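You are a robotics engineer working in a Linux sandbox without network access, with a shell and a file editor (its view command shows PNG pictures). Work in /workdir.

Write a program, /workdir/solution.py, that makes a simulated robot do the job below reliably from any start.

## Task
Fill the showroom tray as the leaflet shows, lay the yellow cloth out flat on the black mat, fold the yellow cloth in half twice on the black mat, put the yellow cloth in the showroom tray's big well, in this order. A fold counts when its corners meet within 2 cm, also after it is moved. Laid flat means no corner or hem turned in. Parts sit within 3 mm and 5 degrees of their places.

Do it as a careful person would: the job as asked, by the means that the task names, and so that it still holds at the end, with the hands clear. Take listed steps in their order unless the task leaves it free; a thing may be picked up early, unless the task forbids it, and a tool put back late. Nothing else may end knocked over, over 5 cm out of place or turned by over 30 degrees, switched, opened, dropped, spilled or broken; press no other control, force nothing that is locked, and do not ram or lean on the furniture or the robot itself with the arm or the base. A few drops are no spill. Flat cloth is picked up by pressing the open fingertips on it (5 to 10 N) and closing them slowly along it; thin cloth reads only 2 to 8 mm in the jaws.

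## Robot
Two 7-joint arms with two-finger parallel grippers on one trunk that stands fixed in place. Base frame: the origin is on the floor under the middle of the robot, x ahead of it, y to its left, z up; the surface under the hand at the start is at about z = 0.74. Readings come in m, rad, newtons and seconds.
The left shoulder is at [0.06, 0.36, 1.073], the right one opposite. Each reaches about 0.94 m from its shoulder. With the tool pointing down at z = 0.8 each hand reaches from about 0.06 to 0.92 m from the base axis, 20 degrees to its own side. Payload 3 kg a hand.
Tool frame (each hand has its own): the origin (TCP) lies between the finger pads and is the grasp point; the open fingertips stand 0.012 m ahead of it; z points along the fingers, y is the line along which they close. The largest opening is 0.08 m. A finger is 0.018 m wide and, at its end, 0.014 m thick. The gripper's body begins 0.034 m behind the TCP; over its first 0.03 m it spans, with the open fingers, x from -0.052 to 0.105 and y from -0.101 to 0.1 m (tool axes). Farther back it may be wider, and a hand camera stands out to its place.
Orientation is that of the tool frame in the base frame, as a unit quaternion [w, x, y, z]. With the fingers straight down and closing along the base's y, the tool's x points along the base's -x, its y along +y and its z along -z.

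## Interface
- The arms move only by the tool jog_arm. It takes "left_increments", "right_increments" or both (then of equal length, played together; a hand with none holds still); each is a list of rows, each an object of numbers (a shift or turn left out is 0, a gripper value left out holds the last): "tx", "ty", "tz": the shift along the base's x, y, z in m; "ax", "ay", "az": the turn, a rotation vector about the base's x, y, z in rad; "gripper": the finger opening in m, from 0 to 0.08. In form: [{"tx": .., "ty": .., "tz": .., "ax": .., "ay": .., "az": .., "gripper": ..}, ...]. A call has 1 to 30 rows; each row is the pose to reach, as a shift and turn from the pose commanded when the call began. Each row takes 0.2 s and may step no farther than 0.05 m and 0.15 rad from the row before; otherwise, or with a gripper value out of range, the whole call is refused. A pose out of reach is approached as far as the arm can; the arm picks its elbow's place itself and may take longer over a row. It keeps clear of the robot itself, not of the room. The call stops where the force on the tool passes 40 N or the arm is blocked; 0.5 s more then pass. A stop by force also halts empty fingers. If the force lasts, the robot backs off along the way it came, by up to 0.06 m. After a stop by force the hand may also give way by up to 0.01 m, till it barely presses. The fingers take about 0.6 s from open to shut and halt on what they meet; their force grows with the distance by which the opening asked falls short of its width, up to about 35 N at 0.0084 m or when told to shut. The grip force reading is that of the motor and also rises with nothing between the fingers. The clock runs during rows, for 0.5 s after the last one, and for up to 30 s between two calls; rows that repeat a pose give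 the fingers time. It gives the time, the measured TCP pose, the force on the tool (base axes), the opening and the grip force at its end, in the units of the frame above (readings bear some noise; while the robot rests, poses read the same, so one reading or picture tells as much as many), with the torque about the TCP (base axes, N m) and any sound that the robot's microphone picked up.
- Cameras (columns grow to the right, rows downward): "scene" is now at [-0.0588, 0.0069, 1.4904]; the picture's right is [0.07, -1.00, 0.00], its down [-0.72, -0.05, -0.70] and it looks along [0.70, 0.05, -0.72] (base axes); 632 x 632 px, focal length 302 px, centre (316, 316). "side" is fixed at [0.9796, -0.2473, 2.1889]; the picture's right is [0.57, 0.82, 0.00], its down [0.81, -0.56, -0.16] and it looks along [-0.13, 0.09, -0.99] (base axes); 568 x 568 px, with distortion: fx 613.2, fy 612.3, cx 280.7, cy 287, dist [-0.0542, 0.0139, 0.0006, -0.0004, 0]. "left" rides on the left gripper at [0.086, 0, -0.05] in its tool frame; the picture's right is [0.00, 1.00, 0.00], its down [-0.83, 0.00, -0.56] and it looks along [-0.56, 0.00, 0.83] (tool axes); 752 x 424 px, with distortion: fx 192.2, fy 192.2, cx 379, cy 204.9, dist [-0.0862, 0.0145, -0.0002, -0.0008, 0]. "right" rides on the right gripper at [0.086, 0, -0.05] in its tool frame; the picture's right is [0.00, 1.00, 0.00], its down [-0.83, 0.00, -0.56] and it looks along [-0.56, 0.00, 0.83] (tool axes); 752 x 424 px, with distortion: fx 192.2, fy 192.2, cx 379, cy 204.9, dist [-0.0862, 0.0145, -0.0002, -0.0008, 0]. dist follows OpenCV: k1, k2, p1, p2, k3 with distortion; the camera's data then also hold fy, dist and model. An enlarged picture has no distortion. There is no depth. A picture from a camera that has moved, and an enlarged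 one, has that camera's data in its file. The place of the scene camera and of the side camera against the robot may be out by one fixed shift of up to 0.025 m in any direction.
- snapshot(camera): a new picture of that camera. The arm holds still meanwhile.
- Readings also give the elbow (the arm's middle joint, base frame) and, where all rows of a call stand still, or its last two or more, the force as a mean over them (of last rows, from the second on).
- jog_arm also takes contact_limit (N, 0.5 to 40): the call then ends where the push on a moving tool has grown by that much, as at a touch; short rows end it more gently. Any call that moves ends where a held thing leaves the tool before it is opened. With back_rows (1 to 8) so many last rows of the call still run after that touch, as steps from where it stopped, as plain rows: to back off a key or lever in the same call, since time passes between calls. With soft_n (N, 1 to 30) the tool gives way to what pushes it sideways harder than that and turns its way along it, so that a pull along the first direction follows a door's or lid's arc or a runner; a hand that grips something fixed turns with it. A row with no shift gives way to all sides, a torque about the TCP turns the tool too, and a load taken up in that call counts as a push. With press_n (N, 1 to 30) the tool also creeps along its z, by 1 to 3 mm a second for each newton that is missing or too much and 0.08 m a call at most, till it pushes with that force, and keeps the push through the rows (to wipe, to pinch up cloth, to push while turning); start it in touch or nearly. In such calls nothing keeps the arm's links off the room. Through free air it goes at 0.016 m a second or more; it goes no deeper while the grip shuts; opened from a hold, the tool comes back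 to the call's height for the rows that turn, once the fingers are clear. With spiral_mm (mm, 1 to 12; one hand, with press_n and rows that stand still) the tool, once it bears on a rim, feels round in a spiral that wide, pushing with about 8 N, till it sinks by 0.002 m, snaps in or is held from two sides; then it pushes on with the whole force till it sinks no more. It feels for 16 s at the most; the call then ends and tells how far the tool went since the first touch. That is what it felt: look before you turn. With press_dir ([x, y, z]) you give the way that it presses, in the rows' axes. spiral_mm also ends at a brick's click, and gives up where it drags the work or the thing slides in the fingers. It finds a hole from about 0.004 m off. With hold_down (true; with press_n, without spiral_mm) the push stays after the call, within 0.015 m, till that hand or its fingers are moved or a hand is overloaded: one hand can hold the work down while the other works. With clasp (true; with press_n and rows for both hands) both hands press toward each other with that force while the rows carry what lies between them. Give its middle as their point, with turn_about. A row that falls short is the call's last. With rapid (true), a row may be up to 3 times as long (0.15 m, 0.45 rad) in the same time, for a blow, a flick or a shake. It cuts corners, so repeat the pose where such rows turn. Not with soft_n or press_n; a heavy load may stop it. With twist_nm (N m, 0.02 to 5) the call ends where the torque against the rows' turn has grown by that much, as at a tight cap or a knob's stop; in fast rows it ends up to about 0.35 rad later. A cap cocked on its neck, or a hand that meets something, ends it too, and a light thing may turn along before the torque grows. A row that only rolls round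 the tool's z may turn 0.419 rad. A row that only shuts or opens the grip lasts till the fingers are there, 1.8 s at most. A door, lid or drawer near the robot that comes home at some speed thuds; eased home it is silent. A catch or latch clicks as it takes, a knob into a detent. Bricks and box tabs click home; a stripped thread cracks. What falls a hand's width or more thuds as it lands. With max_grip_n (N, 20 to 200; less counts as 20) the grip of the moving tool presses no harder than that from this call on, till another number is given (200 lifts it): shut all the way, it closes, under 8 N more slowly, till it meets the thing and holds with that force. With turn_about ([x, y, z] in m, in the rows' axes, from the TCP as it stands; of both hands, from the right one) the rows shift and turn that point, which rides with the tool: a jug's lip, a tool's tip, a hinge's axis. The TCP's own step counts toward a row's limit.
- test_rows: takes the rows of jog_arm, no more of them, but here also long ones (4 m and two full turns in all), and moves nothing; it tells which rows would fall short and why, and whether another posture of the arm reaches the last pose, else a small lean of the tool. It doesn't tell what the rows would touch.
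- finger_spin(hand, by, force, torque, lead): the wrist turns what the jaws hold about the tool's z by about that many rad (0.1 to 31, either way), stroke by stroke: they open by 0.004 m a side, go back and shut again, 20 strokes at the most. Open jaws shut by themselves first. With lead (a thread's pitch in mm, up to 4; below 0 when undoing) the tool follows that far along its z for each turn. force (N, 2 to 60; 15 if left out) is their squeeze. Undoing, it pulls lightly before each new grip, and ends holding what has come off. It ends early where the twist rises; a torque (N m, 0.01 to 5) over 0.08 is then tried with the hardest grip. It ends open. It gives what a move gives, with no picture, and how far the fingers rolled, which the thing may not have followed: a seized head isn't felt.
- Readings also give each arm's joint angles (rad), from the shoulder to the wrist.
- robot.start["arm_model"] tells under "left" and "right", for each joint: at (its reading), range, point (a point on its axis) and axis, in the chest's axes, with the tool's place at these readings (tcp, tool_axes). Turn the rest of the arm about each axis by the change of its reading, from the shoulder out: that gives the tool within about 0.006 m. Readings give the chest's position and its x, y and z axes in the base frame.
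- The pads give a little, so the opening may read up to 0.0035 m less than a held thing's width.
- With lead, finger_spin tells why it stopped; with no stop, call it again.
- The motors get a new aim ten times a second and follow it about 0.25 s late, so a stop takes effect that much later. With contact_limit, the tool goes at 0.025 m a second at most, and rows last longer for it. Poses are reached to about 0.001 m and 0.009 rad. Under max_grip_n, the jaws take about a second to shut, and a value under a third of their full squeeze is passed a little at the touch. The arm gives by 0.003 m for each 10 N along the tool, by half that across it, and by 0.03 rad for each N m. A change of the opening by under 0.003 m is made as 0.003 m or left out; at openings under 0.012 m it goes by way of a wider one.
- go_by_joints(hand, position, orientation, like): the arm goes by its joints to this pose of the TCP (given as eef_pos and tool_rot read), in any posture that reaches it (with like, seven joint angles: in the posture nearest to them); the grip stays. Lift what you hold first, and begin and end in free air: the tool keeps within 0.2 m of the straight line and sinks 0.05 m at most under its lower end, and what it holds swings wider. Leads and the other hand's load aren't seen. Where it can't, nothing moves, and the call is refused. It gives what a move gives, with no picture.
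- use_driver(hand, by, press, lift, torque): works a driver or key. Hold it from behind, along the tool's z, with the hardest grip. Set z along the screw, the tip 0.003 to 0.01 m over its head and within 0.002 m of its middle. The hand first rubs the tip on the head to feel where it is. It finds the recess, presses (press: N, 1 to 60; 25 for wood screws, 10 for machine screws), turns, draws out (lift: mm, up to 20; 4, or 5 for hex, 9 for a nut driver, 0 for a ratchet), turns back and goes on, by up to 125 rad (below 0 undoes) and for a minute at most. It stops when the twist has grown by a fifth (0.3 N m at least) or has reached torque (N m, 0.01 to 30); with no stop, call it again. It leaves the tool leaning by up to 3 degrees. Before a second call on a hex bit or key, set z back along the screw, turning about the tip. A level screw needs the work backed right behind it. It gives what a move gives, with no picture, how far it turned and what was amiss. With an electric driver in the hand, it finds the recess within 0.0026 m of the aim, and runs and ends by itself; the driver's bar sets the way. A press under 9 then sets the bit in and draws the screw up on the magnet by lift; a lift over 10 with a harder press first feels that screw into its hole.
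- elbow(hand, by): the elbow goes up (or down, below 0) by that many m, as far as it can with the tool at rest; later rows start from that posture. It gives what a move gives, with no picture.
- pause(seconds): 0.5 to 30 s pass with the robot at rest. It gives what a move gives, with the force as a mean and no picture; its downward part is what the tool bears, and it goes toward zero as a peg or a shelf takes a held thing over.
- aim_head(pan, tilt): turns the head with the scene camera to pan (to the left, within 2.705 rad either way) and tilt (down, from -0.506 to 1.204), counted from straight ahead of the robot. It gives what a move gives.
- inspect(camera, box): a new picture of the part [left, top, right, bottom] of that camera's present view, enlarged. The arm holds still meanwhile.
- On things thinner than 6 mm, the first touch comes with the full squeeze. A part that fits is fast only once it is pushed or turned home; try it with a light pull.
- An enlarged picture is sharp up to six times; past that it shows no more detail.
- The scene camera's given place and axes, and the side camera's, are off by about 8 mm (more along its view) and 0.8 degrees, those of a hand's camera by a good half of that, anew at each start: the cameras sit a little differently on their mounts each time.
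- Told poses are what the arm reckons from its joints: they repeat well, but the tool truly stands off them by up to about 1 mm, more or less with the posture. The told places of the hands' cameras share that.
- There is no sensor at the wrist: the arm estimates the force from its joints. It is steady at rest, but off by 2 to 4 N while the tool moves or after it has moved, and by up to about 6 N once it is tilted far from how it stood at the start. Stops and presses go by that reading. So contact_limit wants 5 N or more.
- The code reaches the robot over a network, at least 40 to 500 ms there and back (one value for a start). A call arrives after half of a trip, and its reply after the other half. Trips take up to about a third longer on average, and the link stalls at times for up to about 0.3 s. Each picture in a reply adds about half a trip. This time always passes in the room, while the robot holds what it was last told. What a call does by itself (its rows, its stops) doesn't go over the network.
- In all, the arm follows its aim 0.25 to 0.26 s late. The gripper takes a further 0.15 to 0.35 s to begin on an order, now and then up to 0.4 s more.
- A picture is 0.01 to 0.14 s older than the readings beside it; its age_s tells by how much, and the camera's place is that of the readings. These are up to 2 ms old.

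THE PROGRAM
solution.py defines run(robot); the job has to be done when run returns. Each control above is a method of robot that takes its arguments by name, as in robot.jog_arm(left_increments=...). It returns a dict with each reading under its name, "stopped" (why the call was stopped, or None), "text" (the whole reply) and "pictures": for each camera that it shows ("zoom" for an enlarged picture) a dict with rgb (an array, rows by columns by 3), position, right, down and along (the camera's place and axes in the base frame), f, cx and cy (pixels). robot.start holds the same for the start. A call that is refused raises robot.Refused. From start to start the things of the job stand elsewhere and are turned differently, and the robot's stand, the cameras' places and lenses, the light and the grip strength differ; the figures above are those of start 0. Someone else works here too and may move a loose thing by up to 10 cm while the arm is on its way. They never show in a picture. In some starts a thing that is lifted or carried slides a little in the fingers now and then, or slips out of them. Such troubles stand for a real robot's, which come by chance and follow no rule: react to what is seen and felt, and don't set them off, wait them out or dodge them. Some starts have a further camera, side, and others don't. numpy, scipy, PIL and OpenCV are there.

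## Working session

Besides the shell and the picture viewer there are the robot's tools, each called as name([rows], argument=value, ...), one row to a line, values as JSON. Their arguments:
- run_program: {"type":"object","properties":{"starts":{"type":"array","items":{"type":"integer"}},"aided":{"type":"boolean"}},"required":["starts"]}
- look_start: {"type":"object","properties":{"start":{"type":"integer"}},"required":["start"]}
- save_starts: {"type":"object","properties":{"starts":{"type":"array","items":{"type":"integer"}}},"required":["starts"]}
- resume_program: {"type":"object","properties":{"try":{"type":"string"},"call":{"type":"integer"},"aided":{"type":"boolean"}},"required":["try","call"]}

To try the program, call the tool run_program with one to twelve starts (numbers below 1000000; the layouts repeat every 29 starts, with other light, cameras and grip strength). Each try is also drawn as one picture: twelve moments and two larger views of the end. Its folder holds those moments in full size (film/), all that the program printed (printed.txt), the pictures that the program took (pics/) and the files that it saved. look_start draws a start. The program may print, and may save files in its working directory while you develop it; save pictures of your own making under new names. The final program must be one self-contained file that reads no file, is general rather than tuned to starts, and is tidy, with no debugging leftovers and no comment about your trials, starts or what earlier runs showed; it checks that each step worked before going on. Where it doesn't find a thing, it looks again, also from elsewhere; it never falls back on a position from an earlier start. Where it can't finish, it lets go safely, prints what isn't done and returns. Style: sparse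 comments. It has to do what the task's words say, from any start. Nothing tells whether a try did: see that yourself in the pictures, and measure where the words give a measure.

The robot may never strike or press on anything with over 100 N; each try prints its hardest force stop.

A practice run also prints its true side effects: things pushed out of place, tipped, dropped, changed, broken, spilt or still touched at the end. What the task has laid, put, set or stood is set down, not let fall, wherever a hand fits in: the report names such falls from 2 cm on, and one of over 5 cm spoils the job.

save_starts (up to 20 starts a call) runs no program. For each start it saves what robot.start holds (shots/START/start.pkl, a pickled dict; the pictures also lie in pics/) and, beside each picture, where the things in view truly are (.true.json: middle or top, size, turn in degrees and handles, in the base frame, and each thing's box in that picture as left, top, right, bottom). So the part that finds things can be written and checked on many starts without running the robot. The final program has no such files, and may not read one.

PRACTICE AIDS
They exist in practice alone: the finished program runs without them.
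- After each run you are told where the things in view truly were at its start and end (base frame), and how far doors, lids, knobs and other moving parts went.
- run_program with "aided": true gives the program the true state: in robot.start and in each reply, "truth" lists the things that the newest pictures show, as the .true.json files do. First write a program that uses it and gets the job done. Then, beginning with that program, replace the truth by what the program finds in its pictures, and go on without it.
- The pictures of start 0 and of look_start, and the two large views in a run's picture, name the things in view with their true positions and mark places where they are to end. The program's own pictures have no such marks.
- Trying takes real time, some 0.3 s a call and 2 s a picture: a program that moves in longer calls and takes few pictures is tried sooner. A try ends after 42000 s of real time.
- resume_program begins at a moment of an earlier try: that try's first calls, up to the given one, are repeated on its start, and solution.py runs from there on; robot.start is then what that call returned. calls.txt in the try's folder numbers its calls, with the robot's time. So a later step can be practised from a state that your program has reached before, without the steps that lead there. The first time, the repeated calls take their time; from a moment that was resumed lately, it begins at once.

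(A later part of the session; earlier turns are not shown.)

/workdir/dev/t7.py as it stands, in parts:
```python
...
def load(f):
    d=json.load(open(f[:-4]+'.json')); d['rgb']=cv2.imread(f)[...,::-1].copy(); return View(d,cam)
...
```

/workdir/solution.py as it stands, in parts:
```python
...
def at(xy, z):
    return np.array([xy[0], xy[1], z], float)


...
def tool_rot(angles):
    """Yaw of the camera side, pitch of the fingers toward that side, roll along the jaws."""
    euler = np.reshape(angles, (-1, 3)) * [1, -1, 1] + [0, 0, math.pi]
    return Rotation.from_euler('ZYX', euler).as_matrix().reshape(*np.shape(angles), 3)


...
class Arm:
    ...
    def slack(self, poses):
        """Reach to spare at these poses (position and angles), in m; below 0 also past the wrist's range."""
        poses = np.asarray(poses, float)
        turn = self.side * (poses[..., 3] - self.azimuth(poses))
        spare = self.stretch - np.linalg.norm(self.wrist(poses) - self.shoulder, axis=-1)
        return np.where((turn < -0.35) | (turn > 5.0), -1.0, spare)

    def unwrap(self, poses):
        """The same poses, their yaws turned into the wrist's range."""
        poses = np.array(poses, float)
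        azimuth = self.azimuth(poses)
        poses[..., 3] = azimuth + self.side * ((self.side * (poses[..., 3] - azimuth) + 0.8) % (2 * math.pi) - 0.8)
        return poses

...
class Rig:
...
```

```bash
cd /workdir && cat dev/pairs.py dev/m_cloth.py dev/k2.py dev/b.sh dev/mk.sh
```

```text
import sys; sys.path.insert(0,'/workdir')
import pickle,cv2,numpy as np,json,types,time
import solution as S
ims=[]; done=set()
for s in range(29):
    d=pickle.load(open(f'/workdir/shots/{s}/start.pkl','rb'))
    rig=S.Rig(types.SimpleNamespace(start=d)); v=rig.left.camera.whole; S.balance(v); L,R=rig.arms
    T=json.load(open(f'/workdir/shots/{s}/pics/000_scene.true.json')); T=T if isinstance(T,list) else T['things']
    c=[t for t in T if 'cloth' in t['name']][0]; m=np.array(c['centre']); mat=np.array([t for t in T if 'mat' in t['name']][0]['top'])
    room=S.Room(rig); room.mat=S.Thing(S.MAT,None,mat); room.tray=S.Thing(S.tray_kind([]),None,mat-[0.092,0.575,-0.006])
    room.leaflet=room.tray.world([0.255,0,0]),np.array([-0.9,0,0.44]); room.parts=[S.Thing(S.PACK,'red',mat,0)]; room.parts=[g for st in S.Filler(room).steps for g in st]
    F=S.Folder(room); F.fronts=[mat[0]-0.22]
    o=S.Outline(v,0.747,m[:2]); t0=time.time(); P=F.choose(o); t0=time.time()-t0
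    g=np.stack(np.meshgrid(m[0]+np.linspace(.16,-.16,160),m[1]+np.linspace(.16,-.16,160),indexing='ij'),-1)
    im=S.sample(v.rgb,v.project(np.dstack([g,np.full((160,160),.747)])))[...,::-1].copy()
    f=lambda q:(int((m[1]+.16-q[1])/.002),int((m[0]+.16-q[0])/.002))
    for q in c['own_corners']: cv2.circle(im,f(q),3,(255,0,0),1)
    if P: cv2.line(im,f(P[1][0]),f(P[1][1]),(0,0,255),2)
    cv2.putText(im,'%d %.1f %d s%.0f'%(s,P[0],P[2],100*S.norm(P[3])) if P else '%d none'%s,(2,14),0,.45,(0,0,255),1); ims.append(im)
    key=tuple(mat[:2])
    if key in done: continue
    done.add(key); Q=S.QUARTER; A=S.AHEAD; Y=S.LEFT
    sl=lambda g,*a:[int(1000*k.slack(p)) for k,p in F.held(g,*a).items()]
    ap=lambda w:{a:(a.side*w/2*Y,np.array([a.side*Q,-0.3*(w<0.19),0])) for a in rig.arms}
    out=[key,'t%.1f'%t0]
    for w in (0.11,0.17,0.235,0.32):
        e=[a for a in np.arange(0.3,0.23,-0.01) if F.fits(F.held(ap(w),np.array([F.front+a,F.bench[1]+max(0,w/2-0.13)]),0.009))]; out.append(e and round(e[0],2))
    e=np.array([F.front-0.03,F.home[1]]); tl=0.6*S.at(S.perp(-A),0); out+=['full',sl(ap(0.235),e+0.29*A,0.26,tl),sl(ap(0.235),e,0.009)]
    mid=F.home; p={a:F.toe(a,mid+a.side*0.127*Y,a.side*Q,(0,-0.15,-0.3)) for a in rig.arms}; out+=['f1',F.fits(p),p[R] is not None and p[R][4]]
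    x=mat[0]-0.18+0.02; p={L:F.toe(L,np.array([x+0.133,F.home[1]]),0,(-0.3,-0.15)),R:F.toe(R,np.array([x+0.004,F.home[1]]),0,(0.5,0.65))}; out+=['f2',F.fits(p),p[R] is not None and p[R][4]]
    if F.fits(p):
        g={a:((0.065 if a is L else -0.065)*A,q[3:]) for a,q in p.items()}; e=np.array([x+0.068,max(0.1,mat[1]-0.16)]); tl=0.2*S.at(S.perp(-Y),0)
        out+=[sl(g,e+0.175*Y,0.145,tl),sl(g,e,0.009,tl),[np.round(q[4],2) for q in F.held(g,e,0.009,tl).values()]]
    print(*out)
ims+= [0*ims[0]]*3
cv2.imwrite('/workdir/tmp/m1.png',np.vstack([np.hstack(ims[k:k+8]) for k in range(0,32,8)]))

def gaps4():
    c = SPY[0].own(); return np.round([norm(c[i] - c[j]) * 1000 for i, j in ((0, 1), (1, 2), (2, 3), (3, 0), (0, 2), (1, 3))]).astype(int)
_note = note
def note(tag, *a):
    if tag == 'look':
        o, F = a; c = SPY[0].cloth
        print('%.0f' % SPY[0].t, 'LOOK f%d' % F.folds, '%.0f%%' % (o.area / 0.000729), 'at', np.round(o.middle * 1000).astype(int), 'sides', np.round(o.sides * 1000).astype(int), 'diag', np.round(np.linalg.norm(o.corners[:2] - o.corners[2:], axis=1) * 1000).astype(int), 'dent %.0f bulge %.0f' % (o.dent * 1000, o.bulge * 1000), '| open', c['lies_open'], 'gaps', gaps4(), 'top', c['top_z'])
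        top('%d' % SPY[0].t, o); STUCK.append(SPY[0].t)
        if len(STUCK) > 3 and STUCK[-1] == STUCK[-3]: raise Trouble('stuck')
        if len(STUCK) >= LIMIT[0]: raise Trouble('limit')
    elif tag == 'hanging':
        SHOTS.append(a[0].rgb[..., ::-1].copy()); sheet()
    elif tag == 'under':
        SHOTS.append(a[0].rgb[:, 164:588, ::-1].copy()); sheet(); print('    under %.2f' % a[1], gaps4())
    elif tag == 'landed':
        LAND.append('%.0f:' % a[0] + ','.join('%.1f/%.1f' % (arm.read('ft_force')[2], 1000 * (arm.pos[2] - p[2])) for arm, p in a[1].items()))
    elif tag == 'pinched':
        print('    pinched', *a, '|', *LAND); LAND.clear()
    else: _note(tag, *a)
def wrapped(name):
    plain = getattr(Folder, name)
    def f(self, *a, **k):
        print('%.0f' % SPY[0].t, ' >', name, *[np.round(x, 3) for x in a if isinstance(x, np.ndarray)]); r = plain(self, *a, **k)
        if STOP and name == STOP[0]: self.look(); raise Trouble('stop')
        return r
    setattr(Folder, name, f)
LAND = []; LIMIT = [16]; STOP = []; STUCK = []
for _n in ('spread', 'move', 'fetch', 'fold_once', 'fold_again', 'stow'): wrapped(_n)

def job(robot):
    rig = Rig(robot); room = Room(rig); fill_tray(room)
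    print('%.0f' % SPY[0].t, 'TRAY FILLED')
    pickle.dump(dict(start={k: robot.start[k] for k in ('arm_model', 'chest position')}, cams={c.name: (c.mount.tolist(), c.gain.tolist()) for c in (rig.head, rig.left.camera, rig.right.camera)},
                     well=room.tray.pos.tolist(), leaflet=[v.tolist() for v in room.leaflet]), open('base.pkl', 'wb'))
    F = Folder(room)
    try: F.finish()
    finally: print('front', F.front, 'mat', room.mat.pos)
    clear_hands(room); return 'done'
def run(robot): guarded(robot, job)
#!/bin/bash
# cloth part of the logs of the last batch
cd /workdir; date; n=${1:-$(ls runs | tail -1 | cut -c1-3)}
for r in runs/${n}_*; do echo "=== $r $(grep -c MOVE $r/log.txt) moves"; if grep -q 'TRAY FILLED' $r/log.txt; then sed -n '/TRAY FILLED/,$p' $r/log.txt; else tail -n 12 $r/log.txt; fi | grep -v 'as much as was asked\|^  File\|^    \|Traceback\| > spread' | cut -c1-170; done
#!/bin/bash
cd /workdir; cat src/*.py dev/dbg.py dev/hooks.py dev/bases_data.py dev/res.py $(for j in $@; do echo dev/$j.py; done) > solution.py; python3 -m py_compile solution.py; date
```

```bash
cd /workdir && cat src/c_room.py; sed -n 280,295p src/e_cloth.py
```

```text
# ---------------------------------------------------------------- what is where, and ways through it

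STOCK = [(PACK, colour) for colour in ORDER] + [(WATCH, colour) for colour in ORDER] + \
    [(CHARGER, 'blue')] * 4 + [(BOTTLE, 'sky')]
LENS_PLACE = np.array([0.086, 0, -0.05])
LENS_AXIS = np.array([-0.56, 0, 0.83])
LEAFLET_END, WALL = 0.45, -0.32


def walls(centre, half, radius, height):
    points = skin((*half, 0), radius)
    return np.unique(points[rim_distance(points[:, :2], half, radius) > -0.001], axis=0) + at(centre, height)


TRAY_SKIN = np.concatenate([lattice(np.linspace(-0.087, 0.25, 21), np.linspace(-0.168, 0.088, 16), [0]),
                            walls((0, 0), (0.087, 0.089), 0, 0.02), walls(RINGS[4], (0.017, 0.017), 0.017, 0.013),
                            *(walls(slot, (0.014, 0.022), 0, 0.013) for slot in SLOTS.values())])

# low and high corners of the boxes that make up one half of the hand, in its own frame
BODY = np.array([[[-0.052, 0, -0.126], [0.034, 0.101, -0.034]], [[0, 0, -0.086], [0.105, 0.028, -0.034]],
                 [[-0.058, 0, -0.24], [0.058, 0.058, -0.105]]])
FINGER = np.array([[[-0.009, 0, -0.002], [0.009, 0.015, TIP]], [[-0.0105, 0, -0.016], [0.0105, 0.02, -0.002]],
                   [[-0.0105, 0, -0.034], [0.0105, 0.028, -0.016]]])
BODY_CORNERS = np.concatenate([lattice(box[:, 0], box[1, 1] * np.array([-1, 1]), box[:, 2]) for box in BODY])


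def box_gap(points, low, high):
    gaps = [np.maximum(low[k] - points[..., k], points[..., k] - high[k]) for k in range(3)]
    return np.maximum(np.maximum(gaps[0], gaps[1]), gaps[2])


class Room:
    def __init__(self, rig):
        self.rig = rig
        self.table = 0.74
        self.tray = self.leaflet = self.mat = None
        self.parts = []

    # -- free space

    def off_mat(self, xy):
        return rim_distance((xy - self.mat.pos[:2]) @ self.mat.rot[:2, :2], MAT.half, 0)

    def off_tray(self, xy):
        return rim_distance((xy - self.tray.pos[:2]) @ self.tray.rot[:2, :2] - PLATE_MIDDLE, PLATE_HALF, 0)

    def floor(self, xy):
        return self.table + TRAY_FLOOR * (self.off_tray(xy) < 0)

    def clearance(self, points):
        """How far these points keep from the table, and from the leaflet and the wall by the tray."""
        gap = points[..., 2] - self.table - 0.002
        if self.leaflet:
            foot, normal = self.leaflet
            side = points[..., 1] - foot[1]
            gap = np.min([gap, np.maximum((points - foot) @ normal, side - LEAFLET_END), side - WALL], axis=0)
        return gap

    def gaps(self, arm, poses, opening, parts, load=None):
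        """For each pose, how far the hand and its load keep from each of the parts, and (None) from the rest."""
        poses = np.asarray(poses, float).reshape(-1, 6)
        rots, wrist = tool_rot(poses[:, 3:]), arm.wrist(poses)
        corners = poses[:, None, :3] + BODY_CORNERS @ rots.transpose(0, 2, 1)
        rest = np.minimum(self.clearance(corners).min(1), self.clearance(wrist) - 0.07) - 0.005
        skins = {part: part.world(part.kind.skin) for part in parts}
        skins[None] = self.tray.world(TRAY_SKIN) if self.tray else np.zeros((1, 3))
        low, high = poses[:, :3].min(0) - [0.25, 0.25, 0.12], poses[:, :3].max(0) + 0.25
        gaps = {}
        for owner, points in skins.items():
            points = points[((points > low) & (points < high)).all(1)]
            local = ((points - poses[:, None, :3]) @ rots).astype(np.float32)
            gap = np.linalg.norm(points[::4] - wrist[:, None], axis=-1).min(1, initial=1) - 0.07
            if load:
                gap = np.minimum(gap, box_gap((local - load.pos) @ load.rot, -load.kind.half, load.kind.half).min(1, initial=1))
            local[..., 1] = np.abs(local[..., 1])
            for box in np.r_[BODY, FINGER + [0, opening / 2, 0]].astype(np.float32):
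                wide = 0.003 * bool(owner and owner.kind.tall and box[0, 2] < -0.05)
                gap = np.minimum(gap, box_gap(local, *box).min(1, initial=1) - wide)
            gaps[owner] = gap
        gaps[None] = np.minimum(gaps[None], rest)
        return gaps

    def gap(self, arm, poses, opening, parts=None, load=None):
        apart = np.linalg.norm(np.reshape(poses, (-1, 6))[:, :2] - self.rig.other(arm).pos[:2], axis=1) - 0.24
        return np.min([apart, *self.gaps(arm, poses, opening, self.parts if parts is None else parts, load).values()], axis=0)

    def route(self, arm, start, end, heights, *shape):
        """Stops from over the start to over the end, at the first of these heights that has a free way."""
        vias = lattice(np.arange(0.55, 0.9, 0.05), (start[1] + end[1]) / 2 + np.arange(-0.25, 0.26, 0.05), [0])[:, :2]
        detour = np.linalg.norm(vias - start[:2], axis=1) + np.linalg.norm(vias - end[:2], axis=1)
        for z in heights:
            a, b = level(start, z), level(end, z)
            ways = [[a, b]]
            for via in vias[np.argsort(detour)][:25]:
                ways += [[a, np.r_[via, z, (a[3:] + b[3:]) / 2], b], [a, np.r_[via, a[2:]], np.r_[via, b[2:]], b]]
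            needed = min(0.008, self.gap(arm, [a, b], *shape).min() - 0.001)
            spare = min(0.008, arm.slack([a, b]).min() - 0.002)
            if needed < 0.001:
                continue
            for way in ways:
                poses = np.concatenate([np.linspace(p, q, 1 + row_count(q - p, 0.05)) for p, q in zip(way, way[1:])])
                if arm.slack(poses).min() >= spare and all(self.gap(arm, some, *shape).min() >= needed
                                                           for some in (poses[::5], poses)):
                    return way
        return None

    def travel(self, arm, end, opening=None):
        """Take the empty hand over everything to this pose."""
        self.untwist(arm)
        z = max(min(arm.pos[2], end[2]), self.table + 0.11)
        way = self.route(arm, arm.pose, end, (z, z + 0.05, z + 0.1), opening or arm.opening)
        if way is None:
            return False
        if arm.pos[2] < way[0][2] - 0.002:
            if not arm.go(way[0]):
                return False
        return arm.go(*way[1:-1], *([way[-1]] if end[2] < way[-1][2] - 0.002 else []), end, opening=opening)

    def untwist(self, arm):
        """Bring a shoulder or wrist that has wound itself up back into the plain posture."""
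        joints = arm.read('joint angles')
        if abs(joints[2]) > 1.2 or abs(joints[4]) > 1.6 or arm.angles[1] > 1:
            high = level(arm.pose, max(arm.pos[2], self.table + 0.24))
            arm.go(high)
            high[:2], high[4:] = arm.shoulder[:2] + 0.62 * along(arm.azimuth(high)), 0
            try:
                arm.settle(high)
            except self.rig.robot.Refused:
                pass

    def berth(self, arm):
        return np.array([0.6, 0.55 if arm.side > 0 else self.tray.pos[1] - 0.06, self.table + 0.24])

    def park(self, arm):
        end = np.r_[self.berth(arm), 0, 0, 0]
        end[3] = arm.azimuth(end) + arm.side * np.clip(arm.side * (arm.angles[0] - arm.azimuth(arm.pos)), 0, 4.5)
        if norm(arm.pos - end[:3]) > 0.02:
            self.travel(arm, end)

    # -- looking

    def aim(self, arm, target, eyes, opening=None, yaws=np.arange(24) * math.pi / 12):
        """Put the hand's camera at the first of these places from which it can face the target."""
        for eye in eyes:
            angles = lattice(yaws, (0, 0.2, 0.4, 0.6, 0.75), [0])
            rots = tool_rot(angles)
            poses = arm.unwrap(np.c_[eye - rots @ LENS_PLACE, angles])
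            off = np.arccos(np.clip(rots @ LENS_AXIS @ unit(target - eye), -1, 1))
            good = (off < 0.3) & (arm.slack(poses) > 0.012) & (poses[:, 2] > self.table + 0.1) & \
                (self.gap(arm, poses, 0.08) > 0.008)
            cost = np.where(good, off + 0.15 * np.abs(poses[:, 3] - arm.angles[0]), np.inf)
            if good.any() and self.travel(arm, poses[np.argmin(cost)], opening):
                return True
        return False

    def look_down(self, arm, spot, half, height=0.3):
        target = at(spot, self.table)
        back = at(unit(arm.shoulder[:2] - target[:2]), 0)
        if self.aim(arm, target, [target + height * UP + back * d for d in (0, 0.05, 0.1, 0.18, 0.26)], opening=0.08):
            return [arm.camera.zoom(cube(target, [half, half, 0]))]
        return []

    def find_tray(self):
        """Find the tray, and from several sides of it the right camera's mount error."""
        rig, arm = self.rig, self.rig.right
        balance(rig.head.whole or rig.head.snap())
        self.park(rig.left)
        for spot in ((0.74, -0.33), (0.72, -0.15), (0.6, -0.4), (0.7, 0.05)):
            self.aim(arm, at(spot, self.table), [at(spot, self.table + 0.32) - [0.1, 0, 0]])
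            balance(arm.camera.snap())
            self.tray = find_tray(arm.camera.whole, self.table, tray_kind(FLOORS.values()))
            if self.tray:
                break
        else:
            raise Trouble('the tray was not found')
        self.tray.pos[2] = self.table + TRAY_FLOOR
        self.leaflet = self.tray.world([0.255, 0, 0]), self.tray.rot @ [-0.9, 0, 0.44]
        views = [arm.camera.whole]
        self.tray.pos[2] = self.touch(arm, self.tray.world([0, -0.02, 0]), self.tray.yaw - math.pi / 2)
        self.table = self.tray.pos[2] - TRAY_FLOOR
        row = self.tray.world(at((POCKETS['red'] + POCKETS['green']) / 2, 0))
        for turn, out in ((0, 0.03), (-1, 0.12), (-2, 0.12), (-2, -0.01), (-3, 0.1)):
            yaw = self.tray.yaw + turn * math.pi / 2
            eye = row + at(out * along(yaw), 0.18)
            if self.aim(arm, row, [eye - [back, 0, 0] for back in (0, 0.02, 0.05)], yaws=yaw + np.array([0, -0.3, 0.3])):
                views.append(arm.camera.zoom(self.tray.world(np.concatenate([e[0] for e in FLOORS.values()])) +
                                             cube([0, 0, 0], 0.012)[:, None]))
        fit([self.tray], views, cameras=[arm.camera], reaches=(0.012, 0.012, 0.008, 0.005, 0.003, 0.002, 0.001, 0.001))
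        if self.tray.support < 0.7:
            raise Trouble('the tray could not be measured')

    def follow_tray(self, riders):
        """Measure the tray again; if it has slid, the riders go along with it."""
        arm, old = self.rig.right, copy.copy(self.tray)
        covered = {part.colour for part in self.parts if part.kind is WATCH and self.off_tray(part.pos[:2]) < 0}
        seen = copy.copy(old)
        seen.kind = tray_kind([PLATE] + [FLOORS[colour] for colour in ORDER if colour not in covered])
        views = self.look_down(arm, old.world(at(PLATE_MIDDLE, 0))[:2], 0.18)
        fit([seen], views, self.parts, reaches=(0.012, 0.008, 0.005, 0.003, 0.002, 0.001))
        if seen.support < 0.5:
            seen = find_tray(arm.camera.snap(), self.table, seen.kind)
            if seen is None:
                return
            seen.pos[2] = old.pos[2]
            fit([seen], views, reaches=(0.005, 0.003, 0.002, 0.001))
        note('tray', seen, old)
        if np.linalg.norm(seen.world(PLATE[0]) - old.world(PLATE[0]), axis=1).max() > 0.0015:
            for thing in [self.tray, *riders]:
                thing.pos, thing.rot = seen.world((thing.pos - old.pos) @ old.rot), seen.rot @ old.rot.T @ thing.rot

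    def touch(self, arm, spot, yaw):
        """The height of the surface at this spot, by feel."""
        pose = arm.unwrap(np.r_[spot + (TIP + 0.035) * UP, yaw, 0, 0])
        self.travel(arm, pose, 0.04)
        arm.go(raised(pose, -0.027), speed=0.025, contact_limit=6)
        for _ in range(3):
            before = arm.pos[2]
            arm.grip(0.04, rows=6, press_n=6)
            if before - arm.pos[2] < 0.002:
                break
        height = arm.pos[2] - TIP
        arm.go(raised(pose, 0.05), opening=0.08)
        return height

    def find_leaflet(self):
        arm, views = self.rig.right, []
        for side in (-0.1, 0.02, -0.04, 0.1):
            if self.aim(arm, self.tray.world([0.1, side, 0]), [self.tray.world([0.1, side, 0.28])],
                        yaws=self.tray.yaw + np.array([-1.3, 1.3])):
                views.append(arm.camera.snap())
            found = len(views) > 1 and find_leaflet(views[-2:], self.tray, self.table)
            if found:
                self.leaflet = found
                return

    def survey(self, wanted, near=()):
        """Find the wanted parts afresh: near these places, then beside the tray, then all over the table."""
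        origin = self.tray.pos[:2]
        rounds = [[xy + side for xy in near for side in ((0.04, 0.03), (-0.04, -0.03))],
                  origin + [(0.17, 0.17), (0.15, 0.32), (0.05, 0.34), (-0.05, 0.33), (-0.03, 0.17)],
                  origin + [(0.07, 0.2), (0, 0), (0.17, -0.02), (0.07, -0.12), (0, 0.46), (0.18, 0.44), (0.1, 0.6)]]
        wanted, views, spots = list(wanted), [], []
        for stops in rounds:
            for spot in stops:
                views += self.look_over(spot)
                spots.append(spot)
            for kind, colour in dict.fromkeys(wanted * bool(views)):
                box = np.min(spots, axis=0) - 0.13, np.max(spots, axis=0) + 0.13
                for part in find_parts(kind, colour, views, self.floor, box, self.parts, wanted.count((kind, colour))):
                    if part.fallen or part.support < 0.55 or \
                            sum(view.sees(view.project(part.world(kind.skin))).all() for view in views) < 1 + kind.tall:
                        views += self.look_over(part.pos[:2] + [0.02, 0]) + self.look_over(part.pos[:2] - [0.03, 0.03])
                        box = part.pos[:2] - 0.03, part.pos[:2] + 0.03
                        part = next(iter(find_parts(kind, colour, views[-2:], self.floor, box, self.parts)), None)
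                    if part:
                        if part.fallen and kind is PACK:
                            label_up(views, part)
                        self.parts.append(part)
                        wanted.remove((kind, colour))
            if not wanted:
                break
        for part in self.parts:
            seen = copy.copy(part)
            fit([seen], views, [other for other in self.parts if other is not part], reaches=(0.003, 0.002, 0.001))
            if seen.support > 0.5 and not part.placed:
                part.pos, part.rot = seen.pos, seen.rot
        return wanted

    def look_over(self, spot):
        """A view from above, by the right hand where it gets there."""
        for arm in self.rig.arms[::-1]:
            if norm(spot - arm.shoulder[:2]) < 0.93:
                self.park(self.rig.other(arm))
                views = self.look_down(arm, spot, 0.11)
                if views:
                    return views
        return []

    def calibrate(self):
        """Find the mount errors of the head's and the left hand's cameras from the parts."""
        rig = self.rig
        middle = np.mean([part.pos for part in self.parts], axis=0)
        self.park(rig.right)
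        calibrate(rig.head, [rig.head.zoom([part.pos + cube([0, 0, 0], 0.04) for part in self.parts])],
                  self.parts, self.floor)
        views = []
        target = at(middle[:2] + [-0.02, 0.06], self.table)
        for offset in ((-0.1, 0.1, 0.24), (0.02, 0.2, 0.22), (0, 0.04, 0.26)):
            back = at(unit(rig.left.shoulder[:2] - target[:2]), 0)
            if self.aim(rig.left, target, [target + offset + back * d for d in (0, 0.04, 0.08, 0.14)]):
                if not views:
                    balance(rig.left.camera.snap())
                views.append(rig.left.camera.zoom(cube(target, [0.12, 0.12, 0])))
        if views:
            calibrate(rig.left.camera, views, self.parts, self.floor)
        self.park(rig.left)

    def find_mat(self):
        rig, area = self.rig, self.tray.world([0.1, 0.57, -TRAY_FLOOR])
        self.mat = find_mat([rig.head.zoom(cube(area, [0.3, 0.35, 0]))], self.tray, self.table)
        if self.mat is None and self.look_down(rig.left, area[:2], 0.3):
            self.mat = find_mat([rig.left.camera.snap()], self.tray, self.table)
        if self.mat is None:
            raise Trouble('the mat was not found')
        yaw = arm.azimuth(spot)
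        eye = at(spot - 0.1 * along(yaw), self.surface + 0.35)
        room.travel(arm, np.r_[eye - tool_rot([yaw, 0.6, 0]) @ LENS_PLACE, yaw, 0.6, 0], 0.08)
        return arm.camera.zoom(cube(at(spot, self.surface), [0.24, 0.24, 0]))

    def look(self):
        room = self.room
        for self.where in (self.where, room.mat.pos[:2], self.bench, room.tray.pos[:2]):
            for _ in range(3):
                view = self.view_of(self.where)
                cloth = Outline(view, room.floor(self.where) + 0.004, self.where)
                self.fronts += front_edge(view, room.mat, room.table)
                if not cloth.found:
                    break
                off, self.where = norm(cloth.middle - self.where), cloth.middle
                if cloth.whole and off < 0.1:
```

```bash
cd /workdir && cat dev/dbg.py dev/hooks.py dev/res.py dev/k1.py dev/k3.py dev/x.py; python3 dev/pairs.py
```

```text
# ---- practice helpers
import pickle
np.set_printoptions(precision=4, suppress=True, linewidth=170)
def truth(reply, name):
    return [t for t in reply.get('truth', []) if name in t['name']]
def say(tag, arm):
    print(tag, arm.rig.last['time_s'], arm.pos, np.round(arm.angles, 2), 'F', arm.read('ft_force'), 'w', arm.width, arm.rig.last['stopped'])
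class Spy:
    """Keeps the newest truth."""
    def __init__(s, robot):
        s._r = robot; s.cloth = None; s.things = []; s.t = 0
        s._see(robot.start)
    def _see(s, r):
        if isinstance(r, dict) and r.get('time_s'): s.t = r['time_s']
        if isinstance(r, dict) and r.get('truth') and r.get('pictures'):
            s.things = r['truth']
            c = truth(r, 'cloth')
            if c: s.cloth = c[0]
    def __getattr__(s, k):
        v = getattr(s._r, k)
        if k in ('start', 'Refused'): return v
        def f(**kw):
            r = v(**kw); s._see(r)
            if k in ('jog_arm', 'go_by_joints', 'elbow'):
                ex = [l for l in r['text'].split('\n') if not l.startswith(('left_', 'right_', 'time_s', 'chest', 'head pan', 'left joints allow', 'right joints allow', 'stops so far', 'hardest press'))]
                if ex: print('   [%s]' % r['time_s'], ' | '.join(ex)[:300])
            return r
        return f
    def own(s): return np.array(s.cloth['own_corners'])
    def tell(s, tag): print(tag, s.cloth['own_corners'], s.cloth['lies_open'], s.cloth['top_z'])
def pack_view(v, things=None):
    d = {k: x for k, x in vars(v).items() if k not in ('camera', 'tints', 'rgb', 'hidden')}
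    d['png'] = cv2.imencode('.png', v.rgb)[1]; d['name'] = v.camera.name; d['mount'] = v.camera.mount.copy(); d['gain'] = v.camera.gain.copy(); d['things'] = things
    return d

VIEWS = []; SPY = []
def _hook(name):
    plain = getattr(Camera, name)
    def f(self, *a, **k):
        v = plain(self, *a, **k)
        import inspect as _i
        VIEWS.append((_i.stack()[1].function + '/' + _i.stack()[2].function + '@%.0f' % SPY[0].t, pack_view(v, SPY[0].things)))
        return v
    setattr(Camera, name, f)
_hook('snap'); _hook('zoom')
def true_of(part):
    c = [t for t in SPY[0].things if t['name'].endswith(part.kind.name) and (part.colour not in ORDER or t['name'].startswith(part.colour))]
    return min(c, key=lambda t: norm(np.array(t['centre']) - part.pos)) if c else None
def vs(part):
    t = true_of(part)
    if not t: return 'no truth s%.2f' % part.support
    return 'err %s yaw %.0f tilt %.0f/%s s%.2f' % (np.round((part.pos - t['centre']) * 1000, 1), 0 if part.kind.round else math.degrees(wrap(part.yaw - math.radians(t['yaw']))), math.degrees(math.acos(min(1, part.rot[2, 2]))), t.get('tilt'), part.support)
def note(tag, *a):
    t = '%.0f' % SPY[0].t
    if tag == 'move':
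        m = a[0]
        print(t, 'MOVE', m.arm.name, m.part, m.part.pos[:2], 'yaw %.1f' % m.hands[0][1][3], 'pitch', m.hands[0][1][4], m.hands[1][1][4], '->', m.hands[1][1][:4])
    elif tag == 'in hand':
        print(t, '  hand: shift', np.round((a[1].pos - a[0].pos) @ a[2].rot * 1000, 1), vs(a[1]), 'w', a[2].width, 'TRUE slide', true_of(a[0]) and np.round((true_of(a[0])['centre'] - a[0].pos) * 1000))
    elif tag == 'tray':
        w = [x for x in SPY[0].things if 'well' in x['name']]
        print(t, '  TRAY seen-old', np.round((a[0].pos - a[1].pos) * 1000, 1), 'yaw', round(a[0].yaw, 4), round(a[1].yaw, 4), 's%.2f' % a[0].support, 'seen-true', w and np.round((a[0].pos - w[0]['top']) * 1000, 1))
    elif tag == 'check':
        print(t, '  check', a[0], np.round(np.array(mismatch(*a)) * [1000, 57], 1), vs(a[0]))
    elif tag == 'set down':
        tr = true_of(a[0])
        print(t, '  down:', np.round(np.array(a[2]) * [1000, 57], 1), vs(a[0]), 'true-goal', tr and np.round((tr['centre'] - a[1].pos) * 1000, 1), tr and tr['yaw'])
    else:
        print(t, ' ', tag, *a)
def guarded(robot, job):
    import sys, traceback
    robot = Spy(robot); SPY.append(robot); out = sys.stdout; sys.stdout = open('log.txt', 'w', buffering=1); end = 'ok'
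    try:
        end = job(robot)
    except Exception as e:
        traceback.print_exc(file=sys.stdout); end = repr(e)[:200]
    sys.stdout = out; print(end)
    pickle.dump(VIEWS, open('views.pkl', 'wb'))
SHOTS = []
def shot(tag, room, c=None):
    c = room.mat.pos * [1, 0.5, 1] + [0, 0, 0.08] if c is None else c
    v = room.rig.head.zoom(cube(c, [0.2, 0.3, 0.14])); im = v.rgb[..., ::-1].copy()
    cv2.putText(im, '%s %.0f' % (tag, SPY[0].t), (5, 30), 0, 1.0, (0, 0, 255), 2); SHOTS.append(im); sheet()
    print('%.0f' % SPY[0].t, tag, np.round(SPY[0].own() * 1000).astype(int).tolist(), SPY[0].cloth['lies_open'], 'w', [a.width for a in room.rig.arms])
def top(tag, o, v=None):
    v = v or LAST[0]; c = o.middle; g = mesh(c - 0.22, c + 0.22, 0.0007)[::-1, ::-1]
    im = sample(v.rgb, v.project(np.dstack([g, np.full(g.shape[:2], 0.744)])))[..., ::-1].copy()
    f = lambda p: (int((c[1] + 0.22 - p[1]) / 0.0007), int((c[0] + 0.22 - p[0]) / 0.0007))
    for t in o.tips: cv2.line(im, f(t.pos), f(t.pos - 0.015 * t.inward), (0, 0, 255), 2); cv2.putText(im, '%.0f' % (t.merit * 10), f(t.pos - 0.025 * t.inward), 0, 0.7, (0, 0, 255), 2)
    for k, p in enumerate(SPY[0].own()): cv2.circle(im, f(p), 7, (255, 0, 0), 2)
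    cv2.putText(im, '%s %.0f%%' % (tag, 100 * o.area / 0.0729), (5, 30), 0, 1.0, (0, 0, 255), 2); SHOTS.append(im); sheet()
LAST = [None]
_oi = Outline.__init__
def _oi2(self, view, *a, **k): LAST[0] = view; _oi(self, view, *a, **k)
Outline.__init__ = _oi2
def sheet(w=250, cols=6):
    ims = []
    for i in SHOTS:
        k = w / max(i.shape[:2]); i = cv2.resize(i, None, fx=k, fy=k, interpolation=cv2.INTER_AREA)[:w, :w]
        ims.append(cv2.copyMakeBorder(i, 0, w - i.shape[0], 0, w - i.shape[1], 0))
    ims += [0 * ims[0]] * (-len(ims) % cols)
    cv2.imwrite('sheet.png', np.vstack([np.hstack(ims[k:k + cols]) for k in range(0, len(ims), cols)]))

def resumed(robot, base):
    """A Room for a resumed try, from the truth and the mounts that the base try found."""
    import os
    first = pickle.load(open('/workdir/shots/%d/start.pkl' % (base % 29), 'rb')) if False else None
    for k, v in BASES[base]['start'].items(): robot.start.setdefault(k, v)
    robot.start.setdefault('pictures', {})
    rig = Rig(robot); room = Room(rig); B = BASES[base]
    for arm in rig.arms:
        j = arm.read('joint angles'); want = arm.azimuth(arm.pos) + arm.side * (j[6] + math.pi)
        arm.angles[0] = want + wrap(arm.angles[0] - want)
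    for cam in (rig.head, rig.left.camera, rig.right.camera):
        cam.mount, cam.gain = map(np.array, B['cams'][cam.name])
    well = np.array(B['well']); room.tray = Thing(tray_kind([]), None, well); room.mat = Thing(MAT, None, well + [0.092, 0.575, -0.006])
    room.leaflet = np.array(B['leaflet'][0]), np.array(B['leaflet'][1])
    room.parts = [Thing(PACK, 'red', well, 0)]
    room.parts = [g for step in Filler(room).steps for g in step]
    for p in room.parts: p.placed = p
    return room

def job(robot):
    room = resumed(robot, 75); F = Folder(room); F.finish(); print('front', F.front); return 'done'
def run(robot): guarded(robot, job)

def job(robot):
    room = resumed(robot, 102); F = Folder(room); rig = room.rig; L, R = rig.arms; F.where = np.array([0.608, 0.299]); verbose(rig)
    for _ in range(4):
        VERB[0] = False; cloth = F.look(); VERB[0] = True
        if cloth.middle[0] > 0.67: break
        F.move(cloth, 0.12 * AHEAD)
    VERB[0] = False
    c = cloth.corners[2]; print(c)
    peek('a', F, L, c, 3.0); peek('b', F, L, c, 1.5)
    way = unit([1, 1]); iron(F, L, c - 0.075 * way, way); peek('diag', F, L, c, 1.5)
    way = AHEAD; iron(F, L, c - 0.07 * way - 0.015 * LEFT, way); peek('ahead', F, L, c, 1.5)
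    way = LEFT; iron(F, L, c - 0.07 * way - 0.015 * AHEAD, way); peek('left', F, L, c, 1.5)
    F.look(); sheet(330, 4)
def run(robot): guarded(robot, job)

def corners(tag, room, cam=None, keep=True):
    v = cam.snap() if cam else room.rig.head.zoom(cube(at(room.mat.pos[:2] - [0.09, 0.05], 0.8), [0.12, 0.18, 0.1]))
    im = v.rgb[..., ::-1].copy()
    if cam: im = im[:, 164:588].copy()
    cv2.putText(im, '%s %.0f' % (tag, SPY[0].t), (5, 30), 0, 1.0, (0, 0, 255), 2); SHOTS.append(im); sheet(330, 4)
    print('%.0f' % SPY[0].t, tag, np.round(SPY[0].own() * 1000).astype(int).tolist(), gaps4(), 'w', [a.width for a in room.rig.arms])
    return v
def anchor_peel(F, edge, ahead, draw=0.018, opening=0.046, inside=0.003, force=7):
    L = F.rig.left
    pose = F.toe(L, edge - (inside + 0.014 + opening / 2) * ahead, heading(ahead) + QUARTER, (0,))
    assert F.touch_down(None, {L: pose}, opening, force)
    ws = np.linspace(opening, opening - draw, 5)[1:]
    rows = [{'gripper': float(w), 'tx': float((w - opening) / 2 * ahead[0]), 'ty': float((w - opening) / 2 * ahead[1])} for w in np.r_[ws, ws[-1], ws[-1]]]
    L.opening = ws[-1]; F.rig.jog({L: rows}, press_n=force, press_dir=[0, 0, -1], max_grip_n=200)
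    F.rise([L])
def verbose(rig):
    plain = rig.jog
    def f(rows, **o):
        r = plain(rows, **o)
        if VERB[0]:
            for a in rows: print('      %.1f' % r['time_s'], a.name, len(rows[a]), o.get('press_n', ''), a.pos, np.round(a.angles, 2), 'F', a.read('ft_force'), 'J', np.round(a.read('joint angles'), 2), r['text'][-160:].replace('\n', '|') if r['stopped'] else '')
        return r
    rig.jog = f
VERB = [True]
def peek(tag, F, arm, spot, yaw, half=0.04):
    room = F.room; t = at(spot, F.surface)
    room.aim(arm, t, [t + at(0.07 * along(yaw), 0.15), t + [0, 0, 0.17]], 0.08)
    v = arm.camera.zoom(cube(t, [half, half, 0.005])); im = v.rgb[..., ::-1].copy(); h, w = im.shape[:2]; im = im[:, (w - h) // 2:(w + h) // 2].copy()
    cv2.putText(im, '%s %.0f' % (tag, SPY[0].t), (5, 30), 0, 1.0, (0, 0, 255), 2); SHOTS.append(im); sheet(330, 4)
    print('%.0f' % SPY[0].t, tag, np.round(SPY[0].own() * 1000).astype(int).tolist(), gaps4(), SPY[0].cloth['top_z'])
def iron(F, arm, start, way, force=7, sweep=0.066):
    pose = min((F.toe(arm, start, heading(way) + s * QUARTER, (0,)) for s in (1, -1)), key=lambda p: 9 if p is None else abs(p[3] - arm.angles[0]))
    if not F.touch_down(None, {arm: pose}, 0.012, force): return print('no touch')
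    ws = np.r_[np.linspace(0.012, 0.012 + sweep, 12)[1:], 0.012 + sweep, 0.012 + sweep]
    rows = [{'gripper': float(w), 'tx': float((w - 0.012) / 2 * way[0]), 'ty': float((w - 0.012) / 2 * way[1])} for w in ws]
    arm.opening = ws[-1]; F.rig.jog({arm: rows}, press_n=force, press_dir=[0, 0, -1], max_grip_n=200); F.rise([arm])
(np.float64(0.73), np.float64(0.24)) t0.5 0.3 0.29 0.3 0.3 full [201, 53] [371, 179] f1 True 0.0 f2 True 0.5 [82, 75] [27, 182] [np.float64(-0.29), np.float64(0.49)]
(np.float64(0.73), np.float64(0.29)) t0.4 0.29 0.29 0.3 0.3 full [201, 22] [371, 143] f1 True -0.3 f2 True 0.5 [86, 51] [38, 162] [np.float64(-0.29), np.float64(0.49)]
(np.float64(0.78), np.float64(0.24)) t0.1 0.27 0.3 0.3 0.3 full [151, 20] [322, 145] f1 False False f2 True 0.5 [33, 45] [16, 147] [np.float64(-0.16), np.float64(0.49)]
(np.float64(0.78), np.float64(0.14)) t0.0 0.27 0.3 0.3 0.3 full [139, 64] [305, 209] f1 True 0.0 f2 True 0.5 [67, 45] [23, 147] [np.float64(-0.1), np.float64(0.49)]
(np.float64(0.73), np.float64(0.19)) t0.0 0.3 0.29 0.3 0.3 full [196, 81] [364, 214] f1 True 0.0 f2 True 0.5 [81, 75] [27, 182] [np.float64(-0.29), np.float64(0.49)]
(np.float64(0.78), np.float64(0.19)) t0.0 0.27 0.3 0.3 0.3 full [147, 40] [316, 178] f1 True -0.15 f2 True 0.5 [32, 45] [15, 147] [np.float64(-0.16), np.float64(0.49)]
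(np.float64(0.73), np.float64(0.34)) t0.3 0.29 0.29 0.3 0.3 full [198, 18] [366, 104] f1 False False f2 False False
(np.float64(0.73), np.float64(0.14)) t0.0 0.3 0.29 0.3 0.3 full [188, 108] [352, 247] f1 True 0.0 f2 True 0.5 [81, 75] [27, 182] [np.float64(-0.29), np.float64(0.49)]
```

```bash
cd /workdir && cat > dev/reach.py <<'EOF'
import sys; sys.path.insert(0,'/workdir')
import pickle,numpy as np,json,types
import solution as S
d=pickle.load(open('/workdir/shots/0/start.pkl','rb'))
rig=S.Rig(types.SimpleNamespace(start=d)); L,R=rig.arms
print(R.stretch,R.hand_length,R.hand_offset)
def sl(arm,spot,yaw,pitch):
    toe = S.tool_rot([yaw, pitch, 0]) @ [-0.009 * np.sign(pitch), 0, S.TIP]
    pose = arm.unwrap(np.r_[S.at(spot, 0.743) - toe, yaw, pitch, 0]); return int(1000*arm.slack(pose))
for mat in ((.78,.24),(.73,.34),(.73,.29),(.78,.19)):
    mat=np.array(mat)
    for off in (0.03,0.036):
        h=mat-off
        print(mat,off,'f1',[sl(R,h-[0,.127],-S.QUARTER+s,-.3) for s in (0,-.15,-.3,-.45)],'f2R',[[sl(R,np.array([mat[0]-.156,h[1]]),s,p) for s in (0,.15,.3,.45)] for p in (.5,.65)],'f2L',sl(L,np.array([mat[0]-.03,h[1]]),0,-.3),
          'stow',[sl(R,np.array([mat[0]-.15,mat[1]-.15]),.785,p) for p in (.3,.45)])
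for s in range(29):
    T=json.load(open(f'/workdir/shots/{s}/pics/000_scene.true.json')); T=T if isinstance(T,list) else T['things']
    print(s,[t for t in T if 'mat' in t['name']][0]['top'][:2],end='; ')
EOF
python3 dev/reach.py
```

```text
0.7193439389327263 0.2070086 0.08798937166521872
[0.78 0.24] 0.03 f1 [3, 9, 13, 17] f2R [[47, 54, 60, 64], [57, 66, 72, 76]] f2L 36 stow [115, 134]
[0.78 0.24] 0.036 f1 [11, 17, 21, 25] f2R [[51, 59, 64, 68], [62, 70, 76, 80]] f2L 35 stow [115, 134]
[0.73 0.34] 0.03 f1 [-10, -5, -1, 1] f2R [[-1, 7, 14, 19], [7, 18, 26, 32]] f2L 99 stow [85, 105]
[0.73 0.34] 0.036 f1 [-2, 2, 6, 9] f2R [[3, 12, 19, 24], [12, 23, 31, 37]] f2L 98 stow [85, 105]
[0.73 0.29] 0.03 f1 [18, 23, 28, 31] f2R [[39, 47, 53, 58], [48, 58, 65, 71]] f2L 94 stow [120, 139]
[0.73 0.29] 0.036 f1 [26, 32, 36, 39] f2R [[43, 52, 58, 63], [53, 62, 70, 75]] f2L 93 stow [120, 139]
[0.78 0.19] 0.03 f1 [26, 32, 37, 41] f2R [[83, 90, 95, 98], [94, 101, 106, 110]] f2L 25 stow [144, 162]
[0.78 0.19] 0.036 f1 [34, 40, 45, 49] f2R [[87, 94, 99, 102], [98, 105, 111, 114]] f2L 24 stow [144, 162]
0 [0.73, 0.24]; 1 [0.73, 0.29]; 2 [0.78, 0.24]; 3 [0.78, 0.14]; 4 [0.73, 0.24]; 5 [0.73, 0.29]; 6 [0.73, 0.19]; 7 [0.78, 0.19]; 8 [0.73, 0.19]; 9 [0.73, 0.24]; 10 [0.73, 0.34]; 11 [0.73, 0.24]; 12 [0.73, 0.24]; 13 [0.73, 0.24]; 14 [0.73, 0.19]; 15 [0.73, 0.34]; 16 [0.73, 0.14]; 17 [0.73, 0.19]; 18 [0.73, 0.24]; 19 [0.73, 0.19]; 20 [0.73, 0.29]; 21 [0.73, 0.24]; 22 [0.73, 0.24]; 23 [0.73, 0.34]; 24 [0.73, 0.14]; 25 [0.73, 0.14]; 26 [0.73, 0.24]; 27 [0.73, 0.19]; 28 [0.73, 0.24]; 
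```

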